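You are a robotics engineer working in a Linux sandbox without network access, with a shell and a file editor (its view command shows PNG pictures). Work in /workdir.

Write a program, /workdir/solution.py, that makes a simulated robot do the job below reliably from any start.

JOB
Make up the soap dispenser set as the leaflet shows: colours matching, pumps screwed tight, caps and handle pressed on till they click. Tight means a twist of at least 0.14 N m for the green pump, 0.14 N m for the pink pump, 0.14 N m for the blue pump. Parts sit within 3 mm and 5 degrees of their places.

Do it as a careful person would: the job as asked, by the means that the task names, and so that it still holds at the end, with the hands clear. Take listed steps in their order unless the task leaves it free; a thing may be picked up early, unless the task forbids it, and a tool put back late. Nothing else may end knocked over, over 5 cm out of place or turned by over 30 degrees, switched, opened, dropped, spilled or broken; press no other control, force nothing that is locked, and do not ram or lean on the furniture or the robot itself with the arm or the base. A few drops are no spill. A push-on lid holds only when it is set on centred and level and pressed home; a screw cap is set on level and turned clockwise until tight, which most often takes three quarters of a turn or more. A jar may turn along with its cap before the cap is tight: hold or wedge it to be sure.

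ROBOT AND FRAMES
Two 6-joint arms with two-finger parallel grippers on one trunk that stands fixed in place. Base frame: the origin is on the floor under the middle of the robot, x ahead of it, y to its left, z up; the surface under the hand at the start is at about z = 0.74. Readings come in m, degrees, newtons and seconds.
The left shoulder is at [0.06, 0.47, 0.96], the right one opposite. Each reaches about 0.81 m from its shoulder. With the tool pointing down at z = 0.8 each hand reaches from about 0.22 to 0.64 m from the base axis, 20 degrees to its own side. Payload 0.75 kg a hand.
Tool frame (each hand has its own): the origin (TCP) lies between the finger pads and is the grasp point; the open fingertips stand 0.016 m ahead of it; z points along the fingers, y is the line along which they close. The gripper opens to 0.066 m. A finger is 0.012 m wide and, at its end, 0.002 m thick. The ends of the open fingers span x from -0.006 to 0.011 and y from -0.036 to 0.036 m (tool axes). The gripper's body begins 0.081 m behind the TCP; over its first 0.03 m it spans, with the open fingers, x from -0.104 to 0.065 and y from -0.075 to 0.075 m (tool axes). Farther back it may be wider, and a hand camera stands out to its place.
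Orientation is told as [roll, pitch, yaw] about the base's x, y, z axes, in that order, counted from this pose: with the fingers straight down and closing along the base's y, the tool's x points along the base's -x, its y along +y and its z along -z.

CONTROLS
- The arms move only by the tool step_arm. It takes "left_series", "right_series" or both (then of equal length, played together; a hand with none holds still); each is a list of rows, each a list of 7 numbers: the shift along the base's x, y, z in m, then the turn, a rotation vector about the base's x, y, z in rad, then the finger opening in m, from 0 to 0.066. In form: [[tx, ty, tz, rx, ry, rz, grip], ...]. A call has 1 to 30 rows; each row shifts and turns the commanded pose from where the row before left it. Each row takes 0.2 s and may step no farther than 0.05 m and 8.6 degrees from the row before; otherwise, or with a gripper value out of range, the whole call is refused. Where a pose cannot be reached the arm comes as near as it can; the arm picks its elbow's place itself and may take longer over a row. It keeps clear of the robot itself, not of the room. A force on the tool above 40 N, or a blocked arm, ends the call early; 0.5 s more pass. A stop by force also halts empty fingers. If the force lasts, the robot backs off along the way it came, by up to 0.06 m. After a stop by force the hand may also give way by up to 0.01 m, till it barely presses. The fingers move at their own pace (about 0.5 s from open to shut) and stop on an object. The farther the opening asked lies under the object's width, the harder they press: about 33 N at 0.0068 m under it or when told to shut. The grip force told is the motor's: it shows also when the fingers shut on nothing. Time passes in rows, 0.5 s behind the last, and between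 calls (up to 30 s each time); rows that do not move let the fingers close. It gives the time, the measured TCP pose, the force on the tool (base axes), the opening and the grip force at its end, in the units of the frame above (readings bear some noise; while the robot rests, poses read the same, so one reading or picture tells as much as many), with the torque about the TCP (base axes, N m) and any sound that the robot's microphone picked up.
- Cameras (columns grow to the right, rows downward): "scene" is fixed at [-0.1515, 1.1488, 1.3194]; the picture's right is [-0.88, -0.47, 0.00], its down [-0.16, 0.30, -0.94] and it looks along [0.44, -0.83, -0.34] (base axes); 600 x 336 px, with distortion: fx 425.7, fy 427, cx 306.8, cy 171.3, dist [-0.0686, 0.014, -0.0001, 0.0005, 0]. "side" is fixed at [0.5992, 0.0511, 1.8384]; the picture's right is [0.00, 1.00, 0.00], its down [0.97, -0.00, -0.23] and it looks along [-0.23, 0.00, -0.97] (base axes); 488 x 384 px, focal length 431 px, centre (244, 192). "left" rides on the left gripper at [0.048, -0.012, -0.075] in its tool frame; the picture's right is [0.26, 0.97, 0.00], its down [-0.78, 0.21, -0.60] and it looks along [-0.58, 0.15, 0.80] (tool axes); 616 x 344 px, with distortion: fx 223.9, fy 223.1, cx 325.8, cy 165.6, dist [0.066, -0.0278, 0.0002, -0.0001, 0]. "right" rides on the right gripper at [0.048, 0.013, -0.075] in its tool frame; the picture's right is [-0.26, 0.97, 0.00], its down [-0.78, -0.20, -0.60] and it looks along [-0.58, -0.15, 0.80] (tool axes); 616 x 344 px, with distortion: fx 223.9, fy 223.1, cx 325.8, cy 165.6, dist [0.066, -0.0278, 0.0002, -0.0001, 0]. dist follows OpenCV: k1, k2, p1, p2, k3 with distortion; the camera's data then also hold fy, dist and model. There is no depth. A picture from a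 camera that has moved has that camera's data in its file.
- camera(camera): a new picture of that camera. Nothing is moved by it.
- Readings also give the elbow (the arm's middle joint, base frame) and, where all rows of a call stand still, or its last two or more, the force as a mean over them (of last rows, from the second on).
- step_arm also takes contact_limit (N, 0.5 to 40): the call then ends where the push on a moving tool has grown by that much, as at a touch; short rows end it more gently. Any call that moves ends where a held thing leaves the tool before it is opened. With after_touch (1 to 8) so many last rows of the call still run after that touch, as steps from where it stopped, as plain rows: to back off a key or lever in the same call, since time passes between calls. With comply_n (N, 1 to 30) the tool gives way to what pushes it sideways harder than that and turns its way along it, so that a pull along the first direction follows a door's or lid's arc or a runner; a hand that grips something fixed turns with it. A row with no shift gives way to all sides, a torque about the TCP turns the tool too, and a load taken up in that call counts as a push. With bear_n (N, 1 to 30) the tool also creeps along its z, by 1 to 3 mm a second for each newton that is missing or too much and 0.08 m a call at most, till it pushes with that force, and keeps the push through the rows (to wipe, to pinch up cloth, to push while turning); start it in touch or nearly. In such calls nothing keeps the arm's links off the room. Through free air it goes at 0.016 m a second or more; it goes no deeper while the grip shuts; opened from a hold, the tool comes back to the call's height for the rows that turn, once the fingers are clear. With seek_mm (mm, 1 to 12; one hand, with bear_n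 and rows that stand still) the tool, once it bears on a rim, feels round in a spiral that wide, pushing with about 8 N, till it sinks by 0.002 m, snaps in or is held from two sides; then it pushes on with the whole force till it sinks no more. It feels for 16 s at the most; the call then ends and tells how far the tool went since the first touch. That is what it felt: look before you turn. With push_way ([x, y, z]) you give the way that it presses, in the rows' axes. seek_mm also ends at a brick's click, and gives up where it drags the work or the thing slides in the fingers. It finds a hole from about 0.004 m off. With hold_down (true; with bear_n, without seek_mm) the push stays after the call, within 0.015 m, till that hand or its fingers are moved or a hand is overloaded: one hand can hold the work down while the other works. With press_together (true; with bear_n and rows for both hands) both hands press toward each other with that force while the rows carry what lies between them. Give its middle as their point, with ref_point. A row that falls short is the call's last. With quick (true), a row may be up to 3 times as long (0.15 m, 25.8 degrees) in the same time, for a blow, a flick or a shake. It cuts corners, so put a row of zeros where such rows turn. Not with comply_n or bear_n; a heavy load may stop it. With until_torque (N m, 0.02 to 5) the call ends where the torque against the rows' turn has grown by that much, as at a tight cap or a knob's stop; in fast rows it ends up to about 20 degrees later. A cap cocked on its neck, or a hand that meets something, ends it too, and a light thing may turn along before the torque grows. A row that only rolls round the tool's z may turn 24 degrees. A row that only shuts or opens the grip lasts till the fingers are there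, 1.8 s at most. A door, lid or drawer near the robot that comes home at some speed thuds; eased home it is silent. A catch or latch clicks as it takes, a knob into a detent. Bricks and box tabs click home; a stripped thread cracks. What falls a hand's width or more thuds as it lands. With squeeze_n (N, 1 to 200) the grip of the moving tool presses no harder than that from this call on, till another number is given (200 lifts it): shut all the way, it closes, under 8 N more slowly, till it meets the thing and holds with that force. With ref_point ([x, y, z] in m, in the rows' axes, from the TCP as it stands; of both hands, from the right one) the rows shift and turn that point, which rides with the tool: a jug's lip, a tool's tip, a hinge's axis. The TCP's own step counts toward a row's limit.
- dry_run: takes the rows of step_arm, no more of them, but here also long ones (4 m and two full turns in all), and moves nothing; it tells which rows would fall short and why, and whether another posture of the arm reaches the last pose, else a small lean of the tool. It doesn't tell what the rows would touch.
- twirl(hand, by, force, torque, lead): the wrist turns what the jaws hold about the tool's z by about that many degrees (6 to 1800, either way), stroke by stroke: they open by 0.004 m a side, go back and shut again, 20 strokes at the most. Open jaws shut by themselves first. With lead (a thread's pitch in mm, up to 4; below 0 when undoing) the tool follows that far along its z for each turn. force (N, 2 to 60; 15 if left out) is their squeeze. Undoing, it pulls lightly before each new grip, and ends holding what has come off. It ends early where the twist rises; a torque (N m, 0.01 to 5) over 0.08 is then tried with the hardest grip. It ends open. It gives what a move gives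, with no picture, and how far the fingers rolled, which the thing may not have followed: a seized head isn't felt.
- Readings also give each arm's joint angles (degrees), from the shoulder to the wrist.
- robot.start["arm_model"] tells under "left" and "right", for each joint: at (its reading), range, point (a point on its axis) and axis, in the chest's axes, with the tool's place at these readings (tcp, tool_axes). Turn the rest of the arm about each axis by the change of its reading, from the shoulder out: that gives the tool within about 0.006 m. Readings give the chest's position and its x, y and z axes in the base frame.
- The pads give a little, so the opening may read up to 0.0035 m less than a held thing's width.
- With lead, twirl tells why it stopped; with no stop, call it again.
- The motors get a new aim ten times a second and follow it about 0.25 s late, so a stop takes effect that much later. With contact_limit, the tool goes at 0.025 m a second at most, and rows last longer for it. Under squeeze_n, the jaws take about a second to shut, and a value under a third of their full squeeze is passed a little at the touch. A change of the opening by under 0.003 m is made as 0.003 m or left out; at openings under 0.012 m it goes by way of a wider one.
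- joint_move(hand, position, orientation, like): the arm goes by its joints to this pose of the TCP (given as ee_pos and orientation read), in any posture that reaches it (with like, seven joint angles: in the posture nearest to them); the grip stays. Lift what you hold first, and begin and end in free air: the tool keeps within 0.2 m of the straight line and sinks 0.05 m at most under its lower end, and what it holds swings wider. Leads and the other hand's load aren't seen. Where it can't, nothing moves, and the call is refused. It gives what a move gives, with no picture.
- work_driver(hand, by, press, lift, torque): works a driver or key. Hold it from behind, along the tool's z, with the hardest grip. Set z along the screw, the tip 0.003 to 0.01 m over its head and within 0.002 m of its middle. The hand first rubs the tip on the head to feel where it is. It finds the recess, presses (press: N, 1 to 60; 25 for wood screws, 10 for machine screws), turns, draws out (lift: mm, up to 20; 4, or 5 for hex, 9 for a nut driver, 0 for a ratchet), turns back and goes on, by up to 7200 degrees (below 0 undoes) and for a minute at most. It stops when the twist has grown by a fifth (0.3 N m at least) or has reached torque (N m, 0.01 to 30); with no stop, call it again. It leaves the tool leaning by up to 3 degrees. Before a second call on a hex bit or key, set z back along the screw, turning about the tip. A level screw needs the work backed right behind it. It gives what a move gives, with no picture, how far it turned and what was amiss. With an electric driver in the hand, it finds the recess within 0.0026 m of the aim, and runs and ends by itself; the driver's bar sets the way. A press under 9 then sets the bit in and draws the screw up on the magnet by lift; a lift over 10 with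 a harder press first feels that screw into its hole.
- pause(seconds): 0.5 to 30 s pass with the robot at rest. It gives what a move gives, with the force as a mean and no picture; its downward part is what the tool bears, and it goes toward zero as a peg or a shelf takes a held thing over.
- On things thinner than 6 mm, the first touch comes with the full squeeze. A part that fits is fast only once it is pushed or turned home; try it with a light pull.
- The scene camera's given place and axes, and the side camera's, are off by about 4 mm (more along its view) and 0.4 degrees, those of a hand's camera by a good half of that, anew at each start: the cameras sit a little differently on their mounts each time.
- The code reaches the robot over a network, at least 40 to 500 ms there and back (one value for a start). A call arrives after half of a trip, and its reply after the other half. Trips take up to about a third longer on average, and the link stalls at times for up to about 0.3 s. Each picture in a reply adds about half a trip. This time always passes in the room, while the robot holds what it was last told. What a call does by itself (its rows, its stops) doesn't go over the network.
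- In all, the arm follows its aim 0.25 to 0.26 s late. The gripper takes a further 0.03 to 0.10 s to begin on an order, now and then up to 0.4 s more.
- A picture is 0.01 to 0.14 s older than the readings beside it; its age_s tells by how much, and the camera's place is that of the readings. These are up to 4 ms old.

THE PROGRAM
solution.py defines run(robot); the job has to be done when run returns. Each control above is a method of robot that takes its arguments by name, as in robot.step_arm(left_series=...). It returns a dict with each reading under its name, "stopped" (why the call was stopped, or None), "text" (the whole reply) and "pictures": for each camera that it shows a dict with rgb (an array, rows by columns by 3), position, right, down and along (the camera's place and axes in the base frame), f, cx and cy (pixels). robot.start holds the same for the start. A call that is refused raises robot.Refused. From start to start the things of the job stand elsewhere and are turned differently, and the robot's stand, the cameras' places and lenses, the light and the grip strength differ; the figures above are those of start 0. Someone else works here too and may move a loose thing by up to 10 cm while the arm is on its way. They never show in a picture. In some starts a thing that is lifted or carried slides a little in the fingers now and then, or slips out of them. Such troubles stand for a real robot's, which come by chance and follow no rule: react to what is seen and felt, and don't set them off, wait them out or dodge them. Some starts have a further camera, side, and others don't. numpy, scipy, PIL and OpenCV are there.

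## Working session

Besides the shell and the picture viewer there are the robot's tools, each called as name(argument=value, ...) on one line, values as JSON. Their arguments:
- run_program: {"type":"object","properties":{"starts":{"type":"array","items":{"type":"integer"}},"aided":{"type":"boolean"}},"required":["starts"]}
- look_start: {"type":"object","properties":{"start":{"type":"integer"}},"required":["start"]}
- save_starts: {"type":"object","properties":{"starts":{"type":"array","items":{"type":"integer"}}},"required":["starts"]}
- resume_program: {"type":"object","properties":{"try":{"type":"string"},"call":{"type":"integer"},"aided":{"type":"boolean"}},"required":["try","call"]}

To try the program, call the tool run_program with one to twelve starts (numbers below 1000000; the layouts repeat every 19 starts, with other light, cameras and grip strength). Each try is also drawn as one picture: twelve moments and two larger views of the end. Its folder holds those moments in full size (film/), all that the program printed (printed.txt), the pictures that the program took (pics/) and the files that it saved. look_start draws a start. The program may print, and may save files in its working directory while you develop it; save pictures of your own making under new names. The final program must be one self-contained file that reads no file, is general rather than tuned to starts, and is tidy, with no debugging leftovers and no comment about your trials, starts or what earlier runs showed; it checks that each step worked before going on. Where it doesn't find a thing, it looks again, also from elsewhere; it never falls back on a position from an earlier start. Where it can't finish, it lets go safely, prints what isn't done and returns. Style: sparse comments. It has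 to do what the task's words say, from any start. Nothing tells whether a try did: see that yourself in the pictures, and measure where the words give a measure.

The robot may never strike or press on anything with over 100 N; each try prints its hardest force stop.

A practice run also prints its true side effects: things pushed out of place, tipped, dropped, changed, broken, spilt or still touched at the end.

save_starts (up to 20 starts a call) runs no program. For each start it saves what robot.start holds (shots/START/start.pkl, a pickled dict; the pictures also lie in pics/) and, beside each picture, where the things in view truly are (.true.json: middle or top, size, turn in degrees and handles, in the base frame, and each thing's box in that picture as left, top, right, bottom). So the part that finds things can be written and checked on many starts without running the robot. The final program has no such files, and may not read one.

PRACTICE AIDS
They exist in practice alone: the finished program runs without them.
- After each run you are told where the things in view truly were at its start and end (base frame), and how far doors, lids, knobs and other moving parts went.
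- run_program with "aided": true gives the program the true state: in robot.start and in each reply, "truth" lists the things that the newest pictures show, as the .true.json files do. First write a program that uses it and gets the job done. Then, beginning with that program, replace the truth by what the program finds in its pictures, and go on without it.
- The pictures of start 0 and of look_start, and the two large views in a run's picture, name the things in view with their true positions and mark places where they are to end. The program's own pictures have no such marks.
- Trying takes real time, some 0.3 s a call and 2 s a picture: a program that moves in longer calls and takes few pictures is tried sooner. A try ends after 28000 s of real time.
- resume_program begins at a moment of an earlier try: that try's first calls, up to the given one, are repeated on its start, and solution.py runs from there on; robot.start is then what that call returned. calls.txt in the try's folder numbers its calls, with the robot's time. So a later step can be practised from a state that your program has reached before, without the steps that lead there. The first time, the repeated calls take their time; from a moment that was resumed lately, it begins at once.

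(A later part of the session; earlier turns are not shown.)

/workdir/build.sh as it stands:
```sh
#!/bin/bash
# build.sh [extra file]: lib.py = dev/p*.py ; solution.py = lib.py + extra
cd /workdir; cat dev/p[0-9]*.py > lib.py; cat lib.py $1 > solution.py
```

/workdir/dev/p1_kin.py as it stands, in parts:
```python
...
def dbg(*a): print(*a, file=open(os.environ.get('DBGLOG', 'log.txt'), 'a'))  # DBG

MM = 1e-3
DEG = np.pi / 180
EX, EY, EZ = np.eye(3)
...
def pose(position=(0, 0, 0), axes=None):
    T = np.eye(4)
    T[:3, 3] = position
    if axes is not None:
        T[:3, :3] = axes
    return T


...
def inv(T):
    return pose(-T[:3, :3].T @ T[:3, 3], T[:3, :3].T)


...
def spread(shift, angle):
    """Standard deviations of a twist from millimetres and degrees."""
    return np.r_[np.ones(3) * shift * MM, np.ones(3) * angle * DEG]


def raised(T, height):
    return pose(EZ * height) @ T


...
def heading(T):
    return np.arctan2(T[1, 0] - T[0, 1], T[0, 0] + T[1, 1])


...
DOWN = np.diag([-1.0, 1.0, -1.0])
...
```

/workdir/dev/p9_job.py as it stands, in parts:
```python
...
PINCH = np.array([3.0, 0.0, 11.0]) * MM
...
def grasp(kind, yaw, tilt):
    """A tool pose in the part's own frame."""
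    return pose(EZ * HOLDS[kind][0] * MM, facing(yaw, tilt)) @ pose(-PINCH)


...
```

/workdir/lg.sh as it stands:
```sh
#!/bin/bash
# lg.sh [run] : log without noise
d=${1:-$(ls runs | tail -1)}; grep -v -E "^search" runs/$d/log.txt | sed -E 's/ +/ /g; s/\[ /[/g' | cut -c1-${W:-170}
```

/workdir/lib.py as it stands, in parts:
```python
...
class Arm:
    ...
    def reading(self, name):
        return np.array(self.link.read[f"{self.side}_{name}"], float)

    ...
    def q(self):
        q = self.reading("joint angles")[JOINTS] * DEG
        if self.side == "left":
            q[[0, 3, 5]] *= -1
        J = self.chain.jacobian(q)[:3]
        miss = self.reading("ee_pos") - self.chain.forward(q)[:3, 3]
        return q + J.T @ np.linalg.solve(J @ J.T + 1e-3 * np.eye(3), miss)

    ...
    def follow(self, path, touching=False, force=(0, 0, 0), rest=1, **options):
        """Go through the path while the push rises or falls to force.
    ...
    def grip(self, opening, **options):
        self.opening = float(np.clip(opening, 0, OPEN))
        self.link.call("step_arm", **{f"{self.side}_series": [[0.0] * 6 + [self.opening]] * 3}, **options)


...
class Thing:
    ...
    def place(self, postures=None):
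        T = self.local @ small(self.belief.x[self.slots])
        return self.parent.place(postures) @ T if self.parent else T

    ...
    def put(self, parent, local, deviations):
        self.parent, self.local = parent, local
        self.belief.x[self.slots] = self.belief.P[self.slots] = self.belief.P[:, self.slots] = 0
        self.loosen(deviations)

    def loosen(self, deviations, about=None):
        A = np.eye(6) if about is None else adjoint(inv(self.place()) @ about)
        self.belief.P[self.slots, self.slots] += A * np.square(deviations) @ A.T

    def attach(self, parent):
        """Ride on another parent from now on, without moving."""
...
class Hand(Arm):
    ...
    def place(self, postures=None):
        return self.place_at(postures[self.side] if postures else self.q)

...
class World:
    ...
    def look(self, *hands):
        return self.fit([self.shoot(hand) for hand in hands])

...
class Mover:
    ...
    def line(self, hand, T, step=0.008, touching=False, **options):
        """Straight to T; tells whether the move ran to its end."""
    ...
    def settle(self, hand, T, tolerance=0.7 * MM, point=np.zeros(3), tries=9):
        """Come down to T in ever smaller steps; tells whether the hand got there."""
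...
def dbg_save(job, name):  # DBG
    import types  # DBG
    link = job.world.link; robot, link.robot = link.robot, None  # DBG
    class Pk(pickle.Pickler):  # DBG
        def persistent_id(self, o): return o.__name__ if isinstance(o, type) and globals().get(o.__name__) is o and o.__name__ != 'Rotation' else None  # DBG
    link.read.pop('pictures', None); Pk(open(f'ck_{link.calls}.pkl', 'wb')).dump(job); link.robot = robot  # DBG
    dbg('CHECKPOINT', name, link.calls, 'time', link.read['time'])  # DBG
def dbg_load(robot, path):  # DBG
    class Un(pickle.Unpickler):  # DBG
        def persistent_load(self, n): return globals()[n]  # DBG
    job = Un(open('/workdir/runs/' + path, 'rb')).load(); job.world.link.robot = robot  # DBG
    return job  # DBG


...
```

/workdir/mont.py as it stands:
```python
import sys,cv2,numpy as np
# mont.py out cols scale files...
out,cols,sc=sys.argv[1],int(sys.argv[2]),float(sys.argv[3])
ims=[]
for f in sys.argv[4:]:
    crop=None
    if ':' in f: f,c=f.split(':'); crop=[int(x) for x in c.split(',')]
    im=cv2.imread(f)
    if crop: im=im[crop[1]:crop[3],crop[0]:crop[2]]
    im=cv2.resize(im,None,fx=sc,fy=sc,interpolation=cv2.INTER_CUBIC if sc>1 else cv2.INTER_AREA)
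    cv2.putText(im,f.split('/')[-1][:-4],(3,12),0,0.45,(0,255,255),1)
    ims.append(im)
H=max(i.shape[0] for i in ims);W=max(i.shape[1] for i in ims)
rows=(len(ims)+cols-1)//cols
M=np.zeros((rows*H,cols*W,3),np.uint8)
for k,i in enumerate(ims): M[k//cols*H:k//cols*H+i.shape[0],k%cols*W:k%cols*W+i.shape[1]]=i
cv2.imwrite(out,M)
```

```bash
cd /workdir && ./lg.sh; ls runs/$(ls runs | tail -1)/ov
```

```text
plan blue pump 20 right tilt 0 [6. 21. 100. 1. 59. -7.] [47. 27. 88. 2. 65. 4.]
travel right 3 31 [476.87 -423.89 898.68] [1.37 -1.32 -0.49 -0.53 0.04 0.26]
fit 119 ['r'] boar:140/144 grpu:13/13 pipu:36/43 blpu:75/104
 settle [-2. 2.5 -19.7 0.5 -0.2 -0.2]
 settle [-1.2 0.1 -4.8 -0.1 0.3 0.1]
 settle [1. -0.6 -0.6 -0. -0.1 0.1]
 settle [1. -0.6 -20.6 -0. -0.1 0.1]
 settle [-0.7 -1.3 -5.4 -0.2 -0.1 -0.2]
 settle [0.3 -1.1 0.4 -0.1 -0.1 -0.2]
 settle [-0.2 1.3 0.8 0.6 0.1 0.3]
 settle [0. 0.9 1.5 0.4 0.1 0.3]
gripped blue pump 0.0385 32.8 [-0.44 -0.03 -1.69 -0.23 0.03 0.25]
fit 128 ['r'] boar:124/135 grpu:53/63 pipu:55/66 blpu:94/115
 truth blue pump true [109. -350. 166.] tilt 0 yaw -90.0 est-true [-0. -0.4 -0.9] lean 0.3
travel left 1 41 [300. 500. 1100.] [-3.37 0.58 -12.16 0.04 1.17 0.17]
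travel right 3 25 [368.32 -129.73 977.06] [-0.58 0.27 -4.15 -0.07 0.33 0.1 ]
fit 132 ['r'] boar:109/131 carr:50/50 hand:13/19 grbo:10/12 pibo:29/30 blbo:46/47 grpu:41/50 pipu:25/27 blpu:83/109 blca:27/27
 truth blue pump true [1. -58. 190.] tilt 1 yaw -60.0 est-true [-1. -0.1 -0.4] lean 1.0
off [-1.6 0.25 105.75]
travel left 1 31 [379.85 -0.46 1004.25] [2.07 0.17 0.17 -0.07 -0.07 0.11]
fit 135 ['l'] boar:110/127 carr:12/12 pibo:18/21 blbo:38/48 grpu:20/38 pipu:21/26 blpu:16/17 grca:31/31 pica:11/11 blca:25/25
 truth blue pump true [2. -58. 190.] tilt 1 yaw -60.0 est-true [-0.6 0.1 -0.1] lean 0.9
off [-0.19 0.53 105.96]
CHECKPOINT hover 135 time 299.4
 settle [0.2 -0.5 -11. 0.3 -0.2 0. ]
 settle [0.8 -0.7 -3.3 0.8 -0.8 0. ]
 settle [-0.2 0.6 -1.2 0.9 -1. -0.1]
 settle [-1.5 -0.7 -51.1 0.9 -1. -0.1]
 settle [-0.7 0.8 -11.6 0.3 -0.2 -0. ]
 settle [-0.1 1.8 -1.7 0. -0. 0.1]
 settle [-0. 0.1 0.1 -0.3 -0.1 0.2]
fit 142 ['r', 'l'] boar:196/236 carr:71/74 hand:14/19 pibo:32/39 blbo:68/82 grpu:69/93 pipu:15/26 blpu:78/110 grca:31/31 blca:47/47
 truth blue pump true [2. -59. 129.] tilt 1 yaw -60.0 est-true [-0.6 0.2 -0. ] lean 0.9
 settle [-0.1 0.1 -26.9 -0.3 -0.2 0.2]
 settle [-0.4 -0.2 -7.4 -0.3 -0. 0.2]
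 settle [1. 0.1 -0.7 0. 0. -0.2]
 settle [0.3 -1.4 0.4 -0.1 0.4 0. ]
 settle [0.4 0.9 1.3 0.5 0.3 0.1]
 settle [1.2 -0.1 1.7 0.3 0.1 -0.2]
 settle [-1. -1. -1. 0. 0.1 0. ]
 settle [-1.2 -1. -1.1 0. 0.1 -0. ]
 settle [1.1 0.8 -0.1 0.6 -0.5 -0.1]
 settle [0.7 -0.6 0.7 0.2 -0.5 0. ]
down 0.014 [0.11 -0.81 12.91] F [1.7 2.4 -0.4] T [0. 0.05 0.08] w 0.0385 q6 3.9 lag6 -0.0
down 0.01 [-0.28 -2.08 8.11] F [-2.3 -0.7 1. ] T [0.06 0.01 0.02] w 0.0385 q6 3.9 lag6 -0.1
down 0.006 [0.03 -1.85 6.61] F [-1.4 -2. 4.5] T [-0.1 0.06 0.04] w 0.0385 q6 4.0 lag6 -0.2
down 0.002 [0.98 -1.28 6.31] F [-2. -0.8 10.8] T [-0.35 0.17 0.02] w 0.0385 q6 4.0 lag6 -0.2
down -0.002 [1.2 -0.83 6.12] F [-3. -2.5 14.5] T [-0.38 0.25 0.06] w 0.0385 q6 4.0 lag6 -0.2
fit 158 ['r', 'l'] boar:176/219 carr:68/91 tick:13/26 hand:5/14 pibo:31/47 blbo:38/64 grpu:43/61 pipu:3/12 blpu:52/90 grca:17/17 blca:36/39
 truth blue pump true [3. -60. 90.] tilt 1 yaw -60.0 est-true [-0.4 0.4 0.2] lean 0.2
 truth blue bottle true [3. -59. 59.] tilt 1 yaw 124.0 est-true [-1.8 0.2 0.1] lean 0.5
CHECKPOINT seated 158 time 326.8
0119r.jpg
0128r.jpg
0132r.jpg
0135l.jpg
0141r.jpg
0142l.jpg
0157r.jpg
0158l.jpg
```

```bash
cd /workdir && python3 mont.py m1.png 2 0.6 runs/013_start1/ov/{0128r,0135l,0157r,0158l}.jpg
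cat > dev/x1.py <<'E'

def rep(h,*a): dbg(*a,'F',h.reading('wrist_force'),'T',h.reading('wrist_torque'),'w',h.width,'q6 %.1f lag6 %.1f'%(h.q[5]/DEG,(h.goal[5]-h.q[5])/DEG))
def tru(w,*names):
    t={t['name']:t for t in w.link.read['truth']}; return [(n,*[round(v*1000) for v in t[n]['centre']],t[n]['yaw']) for n in names if n in t]
def run(robot):
    m=dbg_load(robot,'013_start1/ck_158.pkl'); w=m.world; h=w.hands[1]; o=w.hands[0]; b=w.bottles['blue']; p=w.pumps['blue']
    for stroke in range(3):
        for k in range(5 if stroke==0 else 8):
            h.follow([h.goal+np.eye(6)[5]*30*DEG],True); rep(h,[x[1:] for x in tru(w,'blue pump','blue bottle')])
        h.grip(.05); h.follow([h.q-np.eye(6)[5]*k*20*DEG for k in range(1,13)]); h.grip(0)
    w.look(h,o)
E
./build.sh dev/x1.py
```

```text
(no output)
```

View /workdir/m1.png

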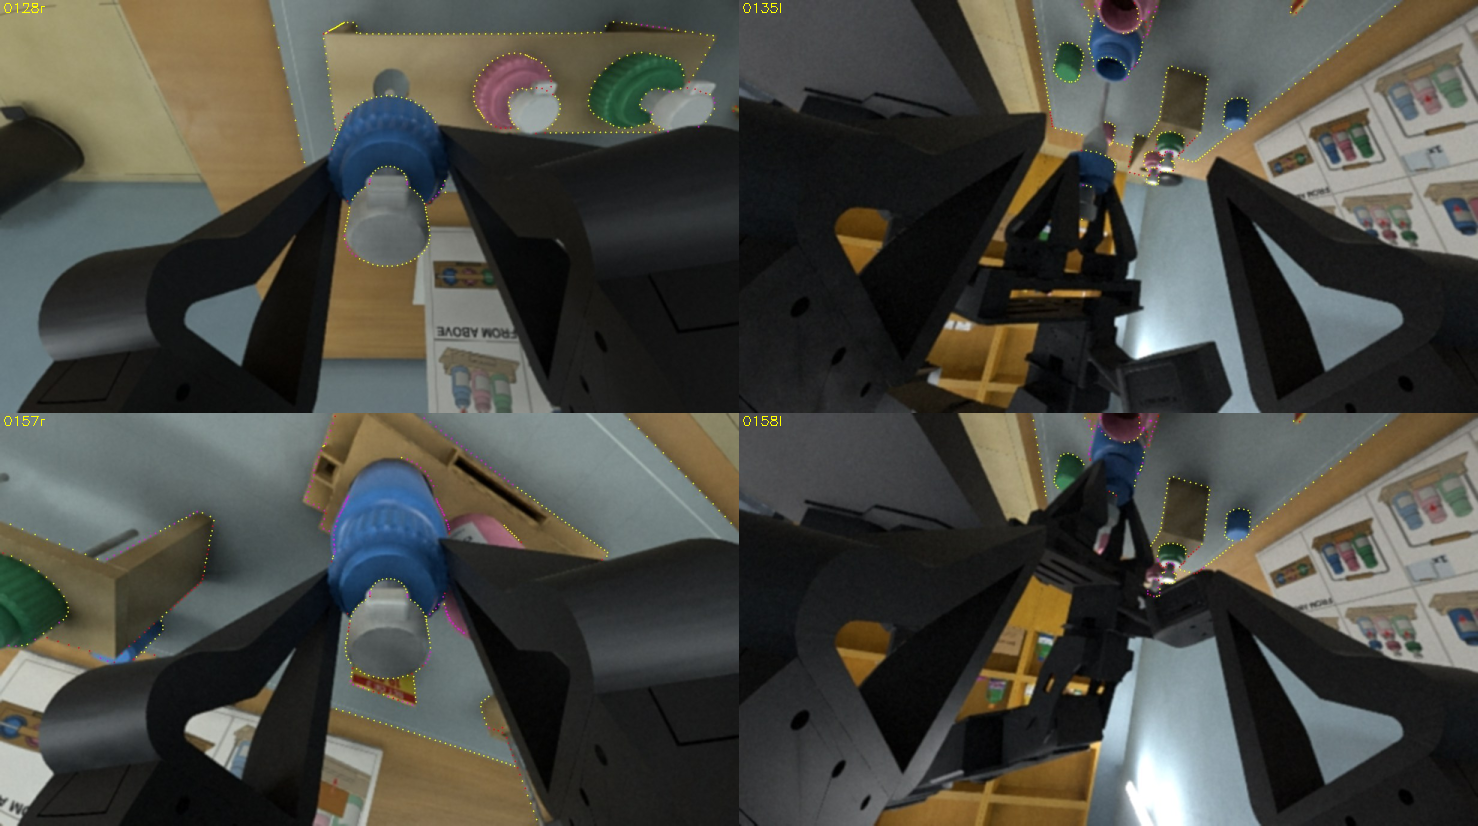

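resume_program(try="013_start1", call=158, aided=true)

```text
start 1: the program ran to its end; ended at 402 s after 35 calls; force stops 0; side effects: pump bottle2 is still touched; picture: runs/014_start1/film.png
truly, at the start (base frame, m): green bottle middle [0.492, 0.031, 0.802], turned 68.0 degrees; pink bottle middle [0.32, 0.145, 0.802], turned 23.0 degrees; blue bottle middle [0.435, 0.323, 0.802], turned 153.0 degrees; price ticket middle [0.51, -0.05, 0.77], turned -90.0 degrees; green pump middle [0.47, -0.27, 0.823], turned -90.0 degrees; green cap middle [0.301, -0.262, 0.767], turned 100.0 degrees; pink pump middle [0.47, -0.345, 0.823], turned -90.0 degrees; pink cap middle [0.378, -0.448, 0.767], turned 143.0 degrees; blue pump middle [0.47, -0.42, 0.823], turned -90.0 degrees; blue cap middle [0.572, -0.27, 0.767], turned -100.0 degrees; carrying handle middle [0.505, 0.2, 0.843], turned -90.0 degrees; bottle carrier middle [0.354, -0.07, 0.766], turned -90.0 degrees; pump board middle [0.435, -0.07, 0.788], turned -90.0 degrees
truly, at the end (base frame, m): green bottle middle [0.363, -0.015, 0.808], turned 69.0 degrees; pink bottle middle [0.362, -0.072, 0.808], turned 10.0 degrees; blue bottle middle [0.364, -0.131, 0.808], turned 42.0 degrees; price ticket middle [0.51, -0.05, 0.77], turned -90.0 degrees; green pump middle [0.47, -0.27, 0.823], turned -90.0 degrees; green cap middle [0.301, -0.262, 0.767], turned 100.0 degrees; pink pump middle [0.47, -0.345, 0.823], turned -90.0 degrees; pink cap middle [0.378, -0.448, 0.767], turned 143.0 degrees; blue pump middle [0.364, -0.131, 0.839], turned 70.0 degrees; blue cap middle [0.572, -0.27, 0.767], turned -100.0 degrees; carrying handle middle [0.505, 0.2, 0.843], turned -90.0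 degrees; bottle carrier middle [0.357, -0.073, 0.766], turned -90.0 degrees; pump board middle [0.435, -0.07, 0.788], turned -90.0 degrees; leaflet middle [0.776, -0.167, 0.873], turned -91.0 degrees
```

```bash
cd /workdir && ./lg.sh
```

```text
[(363, -129, 839, -90.0), (363, -129, 808, 123.0)] F [-2.4 -3.2 14. ] T [-0.29 0.14 0.14] w 0.0385 q6 34.0 lag6 -0.2
[(363, -129, 839, -120.0), (363, -128, 808, 123.0)] F [-2. -2.2 11.9] T [-0.11 0.24 0.07] w 0.0385 q6 64.0 lag6 -0.2
[(363, -128, 839, -150.0), (363, -128, 808, 122.0)] F [-3.4 -3.1 13.8] T [-0.2 0.06 0.09] w 0.0385 q6 93.8 lag6 0.0
[(363, -127, 838, 180.0), (363, -128, 808, 122.0)] F [-6.6 -6.2 14.7] T [0. 0.22 0.06] w 0.0385 q6 124.0 lag6 -0.2
[(364, -127, 838, 150.0), (364, -127, 808, 121.0)] F [-4.9 -3.2 15.7] T [-0.15 0.22 0.13] w 0.0385 q6 153.7 lag6 0.1
[(362, -126, 839, 131.0), (362, -127, 808, 103.0)] F [-2. -1.9 0.8] T [-0.08 0.04 0.08] w 0.0433 q6 -56.5 lag6 0.3
[(363, -126, 839, 101.0), (363, -127, 808, 73.0)] F [-4.7 -4.2 5. ] T [0.05 0.22 0.16] w 0.0433 q6 -26.5 lag6 0.3
[(365, -126, 839, 71.0), (364, -127, 809, 43.0)] F [-4.2 -2.6 4. ] T [0.01 0.2 0.13] w 0.0433 q6 3.3 lag6 0.5
[(367, -126, 839, 42.0), (365, -127, 809, 13.0)] F [-1.4 0.3 3.5] T [0.11 0.12 0.06] w 0.0431 q6 33.4 lag6 0.4
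[(368, -127, 840, 12.0), (366, -128, 809, -17.0)] F [0.1 2. 4.4] T [0.01 -0.05 0.09] w 0.0431 q6 63.3 lag6 0.5
[(367, -130, 840, -17.0), (365, -130, 809, -46.0)] F [0.8 3.4 1.7] T [0.09 -0.04 0.11] w 0.0429 q6 93.3 lag6 0.5
[(366, -132, 840, -47.0), (365, -131, 809, -76.0)] F [3.7 5.7 2.8] T [0.07 -0.14 0.11] w 0.0429 q6 123.7 lag6 0.1
[(364, -134, 840, -77.0), (363, -132, 809, -106.0)] F [1.5 1.6 4. ] T [0.08 -0.28 0.14] w 0.0429 q6 153.4 lag6 0.4
[(363, -128, 838, -92.0), (363, -128, 808, -121.0)] F [-1.6 -1.4 1.3] T [0.05 -0.01 0.05] w 0.0444 q6 -56.6 lag6 0.2
[(364, -128, 838, -122.0), (364, -129, 808, -151.0)] F [-1.1 -1.3 1.5] T [0. -0.02 0.13] w 0.0444 q6 -26.6 lag6 0.2
[(364, -128, 839, -152.0), (364, -129, 808, 179.0)] F [-4. -2.7 1.5] T [0.05 0.19 0.14] w 0.0444 q6 3.6 lag6 -0.0
[(365, -128, 839, 178.0), (364, -128, 809, 149.0)] F [-1.6 1.3 1.3] T [0.07 0.16 0.05] w 0.0444 q6 33.3 lag6 0.3
[(366, -128, 839, 148.0), (365, -129, 809, 119.0)] F [-1.8 0.4 1.2] T [0.38 0.02 0.01] w 0.0444 q6 63.4 lag6 0.2
[(366, -129, 839, 118.0), (365, -130, 809, 90.0)] F [0.1 0. 0.4] T [0.31 -0.16 0.1 ] w 0.0444 q6 93.3 lag6 0.3
[(366, -131, 839, 88.0), (365, -131, 809, 59.0)] F [2.1 2.8 0.6] T [0.25 -0.18 0.03] w 0.0444 q6 123.7 lag6 -0.1
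[(365, -132, 839, 58.0), (364, -132, 809, 29.0)] F [4.2 4.9 1.4] T [0.01 -0.09 0.1 ] w 0.0444 q6 153.6 lag6 -0.0
fit 193 ['r', 'l'] boar:147/208 carr:0/41 tick:34/39 hand:5/7 grbo:9/26 pibo:5/65 blbo:11/71 grpu:3/31 pipu:8/23 blpu:12/95 grca:31/31 pica:2/10 blca:25/25
```

```bash
cd /workdir && sed -i 's/^STIFFNESS = .*/STIFFNESS = np.array([50.0, 265.0, 227.0, 45.0, 40.0, 10.0])/' dev/p1_kin.py && sed -i 's/^PINCH = .*/PINCH = np.array([0.8, 0.0, 11.0]) * MM/' dev/p9_job.py && cat > dev/xc.py <<'E'

def rep(h,*a): dbg(*a,'F',h.reading('wrist_force'),'T',h.reading('wrist_torque'),'w',h.width,'q6 %.0f lag6 %.1f'%(h.q[5]/DEG,(h.goal[5]-h.q[5])/DEG))
def tru(w,*names):
    t={t['name']:t for t in w.link.read['truth']}; return [(*[round(v*1000) for v in t[n]['centre']],int(t[n]['yaw'])) for n in names if n in t]
E
cat > dev/x1.py <<'E'
def run(robot):
    m=dbg_load(robot,'013_start1/ck_158.pkl'); w=m.world; h=w.hands[1]; o=w.hands[0]; b=w.bottles['blue']; p=w.pumps['blue']; E6=np.eye(6)[5]*DEG
    h.follow([h.q],True); rep(h,'relaxed'); p.attach(b); w.carrier.loosen(spread((1,1,0),(0,0,.5)))
    for stroke in range(2):
        h.grip(.052); m.line(h,raised(h.place(),.012)); h.follow(np.linspace(h.q,np.r_[h.q[:5],-165*DEG],25)[1:]); w.look(h)
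        T=pose(p.place()[:3,3])@grasp('pump',heading(h.place()@pose(axes=DOWN)),0); m.settle(h,T,.7*MM,PINCH); h.grip(0); rep(h,'grip'); z=h.place()[2,3]
        h.lag[1]=abs(h.lag[1]); h.follow([h.q]*4,force=-EZ*18); rep(h,'press')
        for k in range(11):
            h.follow([h.goal+E6*30],True,force=-EZ*18); rep(h,tru(w,'blue pump','blue bottle'),'%.1f'%((h.place()[2,3]-z)/MM))
        h.follow([h.q]*3,True); rep(h,'relaxed')
    w.look(h,o)
E
./build.sh "dev/xc.py dev/x1.py"
```

```text
(no output)
```

resume_program(try="013_start1", call=158, aided=true)

```text
start 1: the program ran to its end; ended at 418 s after 52 calls; force stops 0; side effects: pump head2 is still touched; picture: runs/015_start1/film.png
truly, at the start (base frame, m): green bottle middle [0.492, 0.031, 0.802], turned 68.0 degrees; pink bottle middle [0.32, 0.145, 0.802], turned 23.0 degrees; blue bottle middle [0.435, 0.323, 0.802], turned 153.0 degrees; price ticket middle [0.51, -0.05, 0.77], turned -90.0 degrees; green pump middle [0.47, -0.27, 0.823], turned -90.0 degrees; green cap middle [0.301, -0.262, 0.767], turned 100.0 degrees; pink pump middle [0.47, -0.345, 0.823], turned -90.0 degrees; pink cap middle [0.378, -0.448, 0.767], turned 143.0 degrees; blue pump middle [0.47, -0.42, 0.823], turned -90.0 degrees; blue cap middle [0.572, -0.27, 0.767], turned -100.0 degrees; carrying handle middle [0.505, 0.2, 0.843], turned -90.0 degrees; bottle carrier middle [0.354, -0.07, 0.766], turned -90.0 degrees; pump board middle [0.435, -0.07, 0.788], turned -90.0 degrees
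truly, at the end (base frame, m): green bottle middle [0.362, -0.014, 0.808], turned 69.0 degrees; pink bottle middle [0.361, -0.071, 0.808], turned 10.0 degrees; blue bottle middle [0.363, -0.13, 0.808], turned 109.0 degrees; price ticket middle [0.51, -0.05, 0.77], turned -90.0 degrees; green pump middle [0.47, -0.27, 0.823], turned -90.0 degrees; green cap middle [0.301, -0.262, 0.767], turned 100.0 degrees; pink pump middle [0.47, -0.345, 0.823], turned -90.0 degrees; pink cap middle [0.378, -0.448, 0.767], turned 143.0 degrees; blue pump middle [0.363, -0.13, 0.834], turned -1.0 degrees; blue cap middle [0.572, -0.27, 0.767], turned -100.0 degrees; carrying handle middle [0.505, 0.2, 0.843], turned -90.0 degrees; bottle carrier middle [0.356, -0.072, 0.766], turned -90.0 degrees; pump board middle [0.435, -0.07, 0.788], turned -90.0 degrees; leaflet middle [0.776, -0.167, 0.873], turned -91.0 degrees
```

```bash
cd /workdir && ./lg.sh | grep -v settle
```

```text
relaxed F [1.2 2.5 -2.2] T [-0.05 0.21 0.04] w 0.0385 q6 4 lag6 0.0
fit 163 ['r'] boar:68/69 carr:41/48 grbo:27/73 pibo:69/132 blbo:38/43 blpu:22/89 grca:0/11
grip F [1.5 1.1 -0.5] T [0.04 -0.03 -0.03] w 0.0398 q6 -163 lag6 -0.5
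press F [2.5 1.8 11.3] T [-0.12 -0.2 0.02] w 0.0398 q6 -164 lag6 0.1
[(362, -129, 839, -90), (362, -129, 808, 123)] -0.6 F [3.7 2.8 12.7] T [-0.17 0.06 0.03] w 0.0398 q6 -133 lag6 -0.2
[(362, -130, 839, -120), (362, -130, 808, 122)] -1.0 F [-0.9 -1.7 9.8] T [-0.06 -0.1 0.08] w 0.0398 q6 -102 lag6 -0.9
[(361, -131, 839, -150), (361, -130, 808, 120)] -1.1 F [-1. -1.4 9.5] T [0.05 0.11 0.04] w 0.0398 q6 -72 lag6 -1.5
[(360, -131, 839, -180), (361, -130, 808, 120)] -0.9 F [-1.4 -1.9 10.4] T [0.01 0.1 0.11] w 0.0398 q6 -42 lag6 -1.2
[(359, -130, 839, 150), (360, -130, 809, 119)] -1.1 F [-3. -2.8 10.9] T [0.12 0.06 0.13] w 0.0398 q6 -13 lag6 -0.8
[(359, -129, 839, 121), (360, -129, 809, 118)] -1.3 F [-1.2 -2.6 11.3] T [0.09 0.02 0.1 ] w 0.0398 q6 17 lag6 -0.0
[(360, -128, 838, 91), (361, -129, 809, 117)] -1.6 F [0.5 2.2 10. ] T [0. 0.1 0.1] w 0.0398 q6 46 lag6 0.8
[(361, -129, 838, 60), (361, -129, 808, 116)] -2.3 F [2.7 3.6 11.1] T [0.1 -0.02 0.09] w 0.0398 q6 75 lag6 1.4
[(361, -129, 837, 30), (361, -129, 808, 115)] -2.6 F [3.4 2.3 11.2] T [0.05 0.02 0.08] w 0.0398 q6 105 lag6 1.8
[(361, -129, 837, 0), (361, -130, 808, 114)] -2.8 F [3. 2.2 10.6] T [0.04 -0.03 0.1 ] w 0.0398 q6 135 lag6 1.8
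[(361, -130, 837, -30), (361, -130, 808, 114)] -3.3 F [2.7 2.5 9.4] T [-0.03 0.01 0.09] w 0.0398 q6 165 lag6 1.6
relaxed F [-1. -2.7 0. ] T [-0.14 0.09 -0.01] w 0.0398 q6 164 lag6 1.2
fit 191 ['r'] boar:71/72 carr:42/50 grbo:37/78 pibo:82/120 blbo:19/29 blpu:29/73
grip F [0.2 -0.4 1.8] T [0.04 -0.19 0. ] w 0.0398 q6 -163 lag6 0.3
press F [-0.4 2. 20.1] T [-0.06 0.01 0.05] w 0.0398 q6 -163 lag6 0.0
[(361, -130, 836, -60), (361, -130, 808, 114)] -0.7 F [-0.6 1.2 19.8] T [-0.03 -0.02 0.1 ] w 0.0398 q6 -133 lag6 -0.0
[(362, -129, 836, -91), (362, -129, 808, 113)] -1.2 F [-0.9 0.7 21.6] T [0.15 -0.08 0.09] w 0.0396 q6 -102 lag6 -0.4
[(362, -129, 836, -120), (362, -129, 808, 113)] -1.5 F [0.7 0. 21.1] T [0.01 0.08 0.11] w 0.0396 q6 -73 lag6 -0.1
[(363, -129, 836, -150), (362, -129, 808, 112)] -1.8 F [-2.4 -1.5 19.7] T [0.13 -0.11 0.06] w 0.0396 q6 -43 lag6 -0.2
[(363, -129, 835, 180), (363, -129, 808, 112)] -1.9 F [-3.3 -1. 19.7] T [0.12 -0.01 0.1 ] w 0.0396 q6 -13 lag6 -0.0
[(363, -129, 835, 150), (363, -129, 808, 111)] -2.2 F [-2.2 -1.2 18. ] T [0.1 -0.06 0.12] w 0.0396 q6 17 lag6 -0.1
[(363, -129, 835, 120), (363, -129, 808, 111)] -2.5 F [-2.7 -0.4 20.6] T [0.03 -0.04 0.13] w 0.0396 q6 47 lag6 0.1
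[(363, -129, 835, 90), (363, -129, 808, 111)] -2.7 F [-2. 0.3 19. ] T [0.01 -0.03 0.08] w 0.0396 q6 77 lag6 -0.0
[(363, -130, 834, 59), (363, -130, 808, 110)] -3.1 F [0.3 2.8 17.6] T [-0.03 0.05 0.09] w 0.0396 q6 107 lag6 -0.3
[(363, -130, 834, 29), (363, -130, 808, 110)] -3.4 F [2. 1.9 19.2] T [-0.09 0.13 0.1 ] w 0.0396 q6 137 lag6 -0.2
[(362, -131, 834, -1), (362, -130, 808, 109)] -3.6 F [1.8 2.7 17. ] T [0.06 0.16 0.09] w 0.0396 q6 167 lag6 -0.1
relaxed F [-0.3 0.7 3.4] T [-0.15 0.11 -0.01] w 0.0396 q6 168 lag6 -0.3
fit 210 ['r', 'l'] boar:150/174 carr:43/47 pibo:78/119 blbo:42/66 grpu:15/32 pipu:5/14 blpu:9/104 grca:46/47 pica:8/12 blca:25/25
```

```bash
cd /workdir && python3 mont.py m1.png 2 0.6 runs/015_start1/ov/{0163r,0191r}.jpg; cat > dev/x1.py <<'E'
def run(robot):
    m=dbg_load(robot,'013_start1/ck_158.pkl'); w=m.world; h=w.hands[1]; o=w.hands[0]; b=w.bottles['blue']; p=w.pumps['blue']; E6=np.eye(6)[5]*DEG
    h.follow([h.q],True); rep(h,'relaxed'); p.put(b,pose(EZ*.098),spread((.5,.5,1),.5))
    for stroke in range(4):
        h.grip(.052); m.line(h,raised(h.place(),.012)); h.follow(np.linspace(h.q,np.r_[h.q[:5],-165*DEG],25)[1:])
        w.carrier.loosen(spread((2,2,0),(0,0,1))); p.loosen(spread((0,0,2),0)); w.look(h); dbg(inv(b.place())@p.place()[:,3]/MM); dbg_save(m,stroke)
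        T=pose(p.place()[:3,3])@grasp('pump',heading(h.place()@pose(axes=DOWN)),0); m.settle(h,T,.7*MM,PINCH); h.grip(0); rep(h,'grip'); z=h.place()[2,3]
        h.follow([h.q]*4,force=-EZ*18); rep(h,'press')
        n=1 if stroke<2 else 16
        for k in range(n):
            h.follow(np.linspace(h.goal,h.goal+E6*330/n,48//n+1)[1:],True,force=-EZ*18); rep(h,tru(w,'blue pump','blue bottle'),'%.1f'%((h.place()[2,3]-z)/MM))
        h.follow([h.q]*3,True); rep(h,'relaxed')
    w.look(h,o)
E
./build.sh "dev/xc.py dev/x1.py"
```

```text
(no output)
```

resume_program(try="013_start1", call=158, aided=true)

```text
start 1: the program ran to its end; ended at 509 s after 96 calls; force stops 0; side effects: pump head2 is still touched; picture: runs/016_start1/film.png
truly, at the start (base frame, m): green bottle middle [0.492, 0.031, 0.802], turned 68.0 degrees; pink bottle middle [0.32, 0.145, 0.802], turned 23.0 degrees; blue bottle middle [0.435, 0.323, 0.802], turned 153.0 degrees; price ticket middle [0.51, -0.05, 0.77], turned -90.0 degrees; green pump middle [0.47, -0.27, 0.823], turned -90.0 degrees; green cap middle [0.301, -0.262, 0.767], turned 100.0 degrees; pink pump middle [0.47, -0.345, 0.823], turned -90.0 degrees; pink cap middle [0.378, -0.448, 0.767], turned 143.0 degrees; blue pump middle [0.47, -0.42, 0.823], turned -90.0 degrees; blue cap middle [0.572, -0.27, 0.767], turned -100.0 degrees; carrying handle middle [0.505, 0.2, 0.843], turned -90.0 degrees; bottle carrier middle [0.354, -0.07, 0.766], turned -90.0 degrees; pump board middle [0.435, -0.07, 0.788], turned -90.0 degrees
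truly, at the end (base frame, m): green bottle middle [0.362, -0.013, 0.808], turned 68.0 degrees; pink bottle middle [0.36, -0.071, 0.808], turned 9.0 degrees; blue bottle middle [0.36, -0.129, 0.808], turned -134.0 degrees; price ticket middle [0.51, -0.05, 0.77], turned -90.0 degrees; green pump middle [0.47, -0.27, 0.823], turned -90.0 degrees; green cap middle [0.301, -0.262, 0.767], turned 100.0 degrees; pink pump middle [0.47, -0.345, 0.823], turned -90.0 degrees; pink cap middle [0.378, -0.448, 0.767], turned 143.0 degrees; blue pump middle [0.36, -0.129, 0.834], turned 55.0 degrees; blue cap middle [0.572, -0.27, 0.767], turned -100.0 degrees; carrying handle middle [0.505, 0.2, 0.843], turned -90.0 degrees; bottle carrier middle [0.355, -0.071, 0.766], turned -90.0 degrees; pump board middle [0.435, -0.07, 0.788], turned -90.0 degrees; leaflet middle [0.776, -0.167, 0.873], turned -91.0 degrees
```

```bash
cd /workdir && ./lg.sh | grep -v settle | head -48
```

```text
relaxed F [0.9 2.3 -2.2] T [-0.02 0.19 0.04] w 0.0385 q6 4 lag6 0.0
fit 163 ['r'] boar:69/69 carr:35/48 grbo:25/76 pibo:71/133 blbo:39/43 blpu:62/89 grca:0/12
[-0.48 -0.07 99.87 1000. ]
CHECKPOINT 0 163 time 337.6
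grip F [1.2 0.1 -0.1] T [0.05 -0.06 -0.05] w 0.0398 q6 -164 lag6 -0.2
press F [1.9 1.3 14.8] T [-0.04 0.01 -0.02] w 0.0398 q6 -164 lag6 0.1
[(361, -130, 837, -31), (361, -130, 808, 117)] -3.7 F [3.1 0.4 10.8] T [-0.06 0.02 0.1 ] w 0.0396 q6 166 lag6 0.7
relaxed F [1. 0.6 9.2] T [-0.09 0.13 -0.02] w 0.0396 q6 166 lag6 0.0
fit 182 ['r'] boar:65/67 carr:45/46 grbo:35/68 pibo:74/139 blbo:37/41 blpu:62/84
[-0.6 -0.18 97.17 1000. ]
CHECKPOINT 1 182 time 379.9
grip F [-3.3 -4. -0.3] T [0.05 -0.02 0.06] w 0.0398 q6 -164 lag6 -0.4
press F [0.2 -0.9 18.9] T [-0.15 0.12 -0.08] w 0.0398 q6 -164 lag6 0.0
[(361, -129, 834, -2), (361, -129, 808, 112)] -4.8 F [1.6 0.3 13.9] T [0.07 -0.07 0.11] w 0.0394 q6 166 lag6 0.1
relaxed F [-2.9 -4.4 0. ] T [0.07 -0.05 -0.06] w 0.0394 q6 166 lag6 0.0
fit 199 ['r'] boar:63/66 carr:35/43 grbo:38/67 pibo:69/139 blbo:24/48 blpu:52/86 grca:0/12
[-0.75 -0.25 96.01 1000. ]
CHECKPOINT 2 199 time 419.6
grip F [2.5 3.6 0.3] T [0.02 -0.05 0.01] w 0.0396 q6 -166 lag6 0.1
press F [1.3 2.3 10.5] T [0.16 -0.15 -0.04] w 0.0396 q6 -166 lag6 0.1
[(360, -130, 834, -24), (361, -130, 808, 110)] -0.5 F [2.8 2.3 10.2] T [0.02 -0.03 0.11] w 0.0396 q6 -145 lag6 -0.1
[(360, -130, 834, -45), (361, -130, 808, 110)] -0.5 F [1.1 0.3 10.2] T [0.09 -0.09 0.06] w 0.0396 q6 -125 lag6 0.0
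[(361, -131, 834, -65), (361, -131, 808, 99)] -0.5 F [3.3 3. 10.3] T [-0.04 0. 0.17] w 0.0396 q6 -104 lag6 0.2
[(361, -131, 834, -86), (361, -131, 808, 81)] -0.6 F [4. 3.6 12.3] T [-0.04 0.02 0.15] w 0.0396 q6 -84 lag6 0.2
[(362, -131, 834, -106), (362, -130, 808, 60)] -0.5 F [1.2 2.1 10.5] T [-0.03 -0.05 0.14] w 0.0396 q6 -63 lag6 0.4
[(362, -131, 834, -127), (362, -130, 808, 40)] -0.6 F [0.3 2.3 10.7] T [-0.05 -0.11 0.1 ] w 0.0396 q6 -43 lag6 0.6
[(362, -131, 834, -148), (362, -130, 808, 19)] -0.6 F [2.6 2.5 12.6] T [-0.02 -0.17 0.19] w 0.0396 q6 -22 lag6 0.4
[(362, -131, 834, -168), (362, -131, 808, -2)] -0.4 F [1.4 0.7 10.2] T [0.03 -0.21 0.15] w 0.0396 q6 -1 lag6 0.3
[(362, -131, 834, 171), (362, -130, 808, -23)] -0.4 F [0.8 1.8 10.8] T [-0.06 -0.11 0.11] w 0.0396 q6 20 lag6 0.3
[(362, -131, 834, 150), (362, -131, 808, -43)] -0.4 F [-0.1 1.6 9.7] T [-0.03 -0.19 0.16] w 0.0396 q6 40 lag6 0.4
[(362, -131, 834, 130), (362, -131, 808, -63)] -0.3 F [1.1 2. 10.8] T [0.01 -0.09 0.17] w 0.0396 q6 60 lag6 0.6
[(361, -131, 834, 109), (361, -131, 808, -84)] -0.4 F [0.5 1.8 9.1] T [0. -0.07 0.17] w 0.0396 q6 82 lag6 0.2
[(361, -131, 834, 88), (361, -131, 808, -105)] -0.5 F [1.9 2.6 12.7] T [-0.09 0.21 0.11] w 0.0396 q6 102 lag6 0.0
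[(361, -131, 834, 68), (361, -131, 808, -123)] -0.4 F [0.1 1.5 9.3] T [-0.02 -0.05 0.14] w 0.0396 q6 123 lag6 0.3
[(361, -131, 834, 48), (361, -131, 808, -144)] -0.4 F [0.4 2. 9.3] T [0.05 -0.08 0.16] w 0.0396 q6 143 lag6 0.6
[(361, -131, 834, 27), (361, -131, 808, -165)] -0.4 F [-0.1 1. 9.3] T [0.08 -0.09 0.15] w 0.0396 q6 164 lag6 0.2
relaxed F [4.4 5.6 0.3] T [0.08 0.08 -0.01] w 0.0396 q6 164 lag6 -0.1
fit 227 ['r'] boar:68/68 carr:44/47 grbo:41/65 pibo:40/138 blbo:40/42 blpu:64/81 grca:6/14
[-0.81 -0.29 92.43 1000. ]
CHECKPOINT 3 227 time 469.8
grip F [-2.5 -3.5 0.1] T [0.05 -0.06 -0.07] w 0.0396 q6 -164 lag6 -0.3
press F [0.9 -1.2 16.8] T [0.14 0.01 0.09] w 0.0396 q6 -164 lag6 -0.3
[(360, -129, 834, 6), (360, -129, 808, 174)] -0.6 F [-1.3 -2.1 16.3] T [0.22 0.03 0.14] w 0.0394 q6 -144 lag6 0.1
[(360, -129, 833, -14), (360, -129, 808, 157)] -0.7 F [-0.2 -2.8 18. ] T [0.1 -0.09 0.18] w 0.0394 q6 -124 lag6 0.5
[(360, -129, 833, -35), (360, -129, 808, 136)] -0.8 F [-1.8 -1.7 15.8] T [0.19 -0.15 0.14] w 0.0392 q6 -103 lag6 0.3
[(360, -129, 833, -56), (360, -129, 808, 115)] -0.9 F [-1.2 -1.8 17.5] T [0.02 -0.02 0.17] w 0.0392 q6 -82 lag6 0.3
[(360, -129, 833, -76), (360, -129, 808, 94)] -0.9 F [-0.6 -2.3 17.1] T [0.08 -0.04 0.16] w 0.0392 q6 -62 lag6 0.5
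[(360, -129, 833, -97), (360, -129, 808, 73)] -1.0 F [-2.6 -2.9 16.9] T [-0.01 0.02 0.12] w 0.0392 q6 -41 lag6 0.3
```

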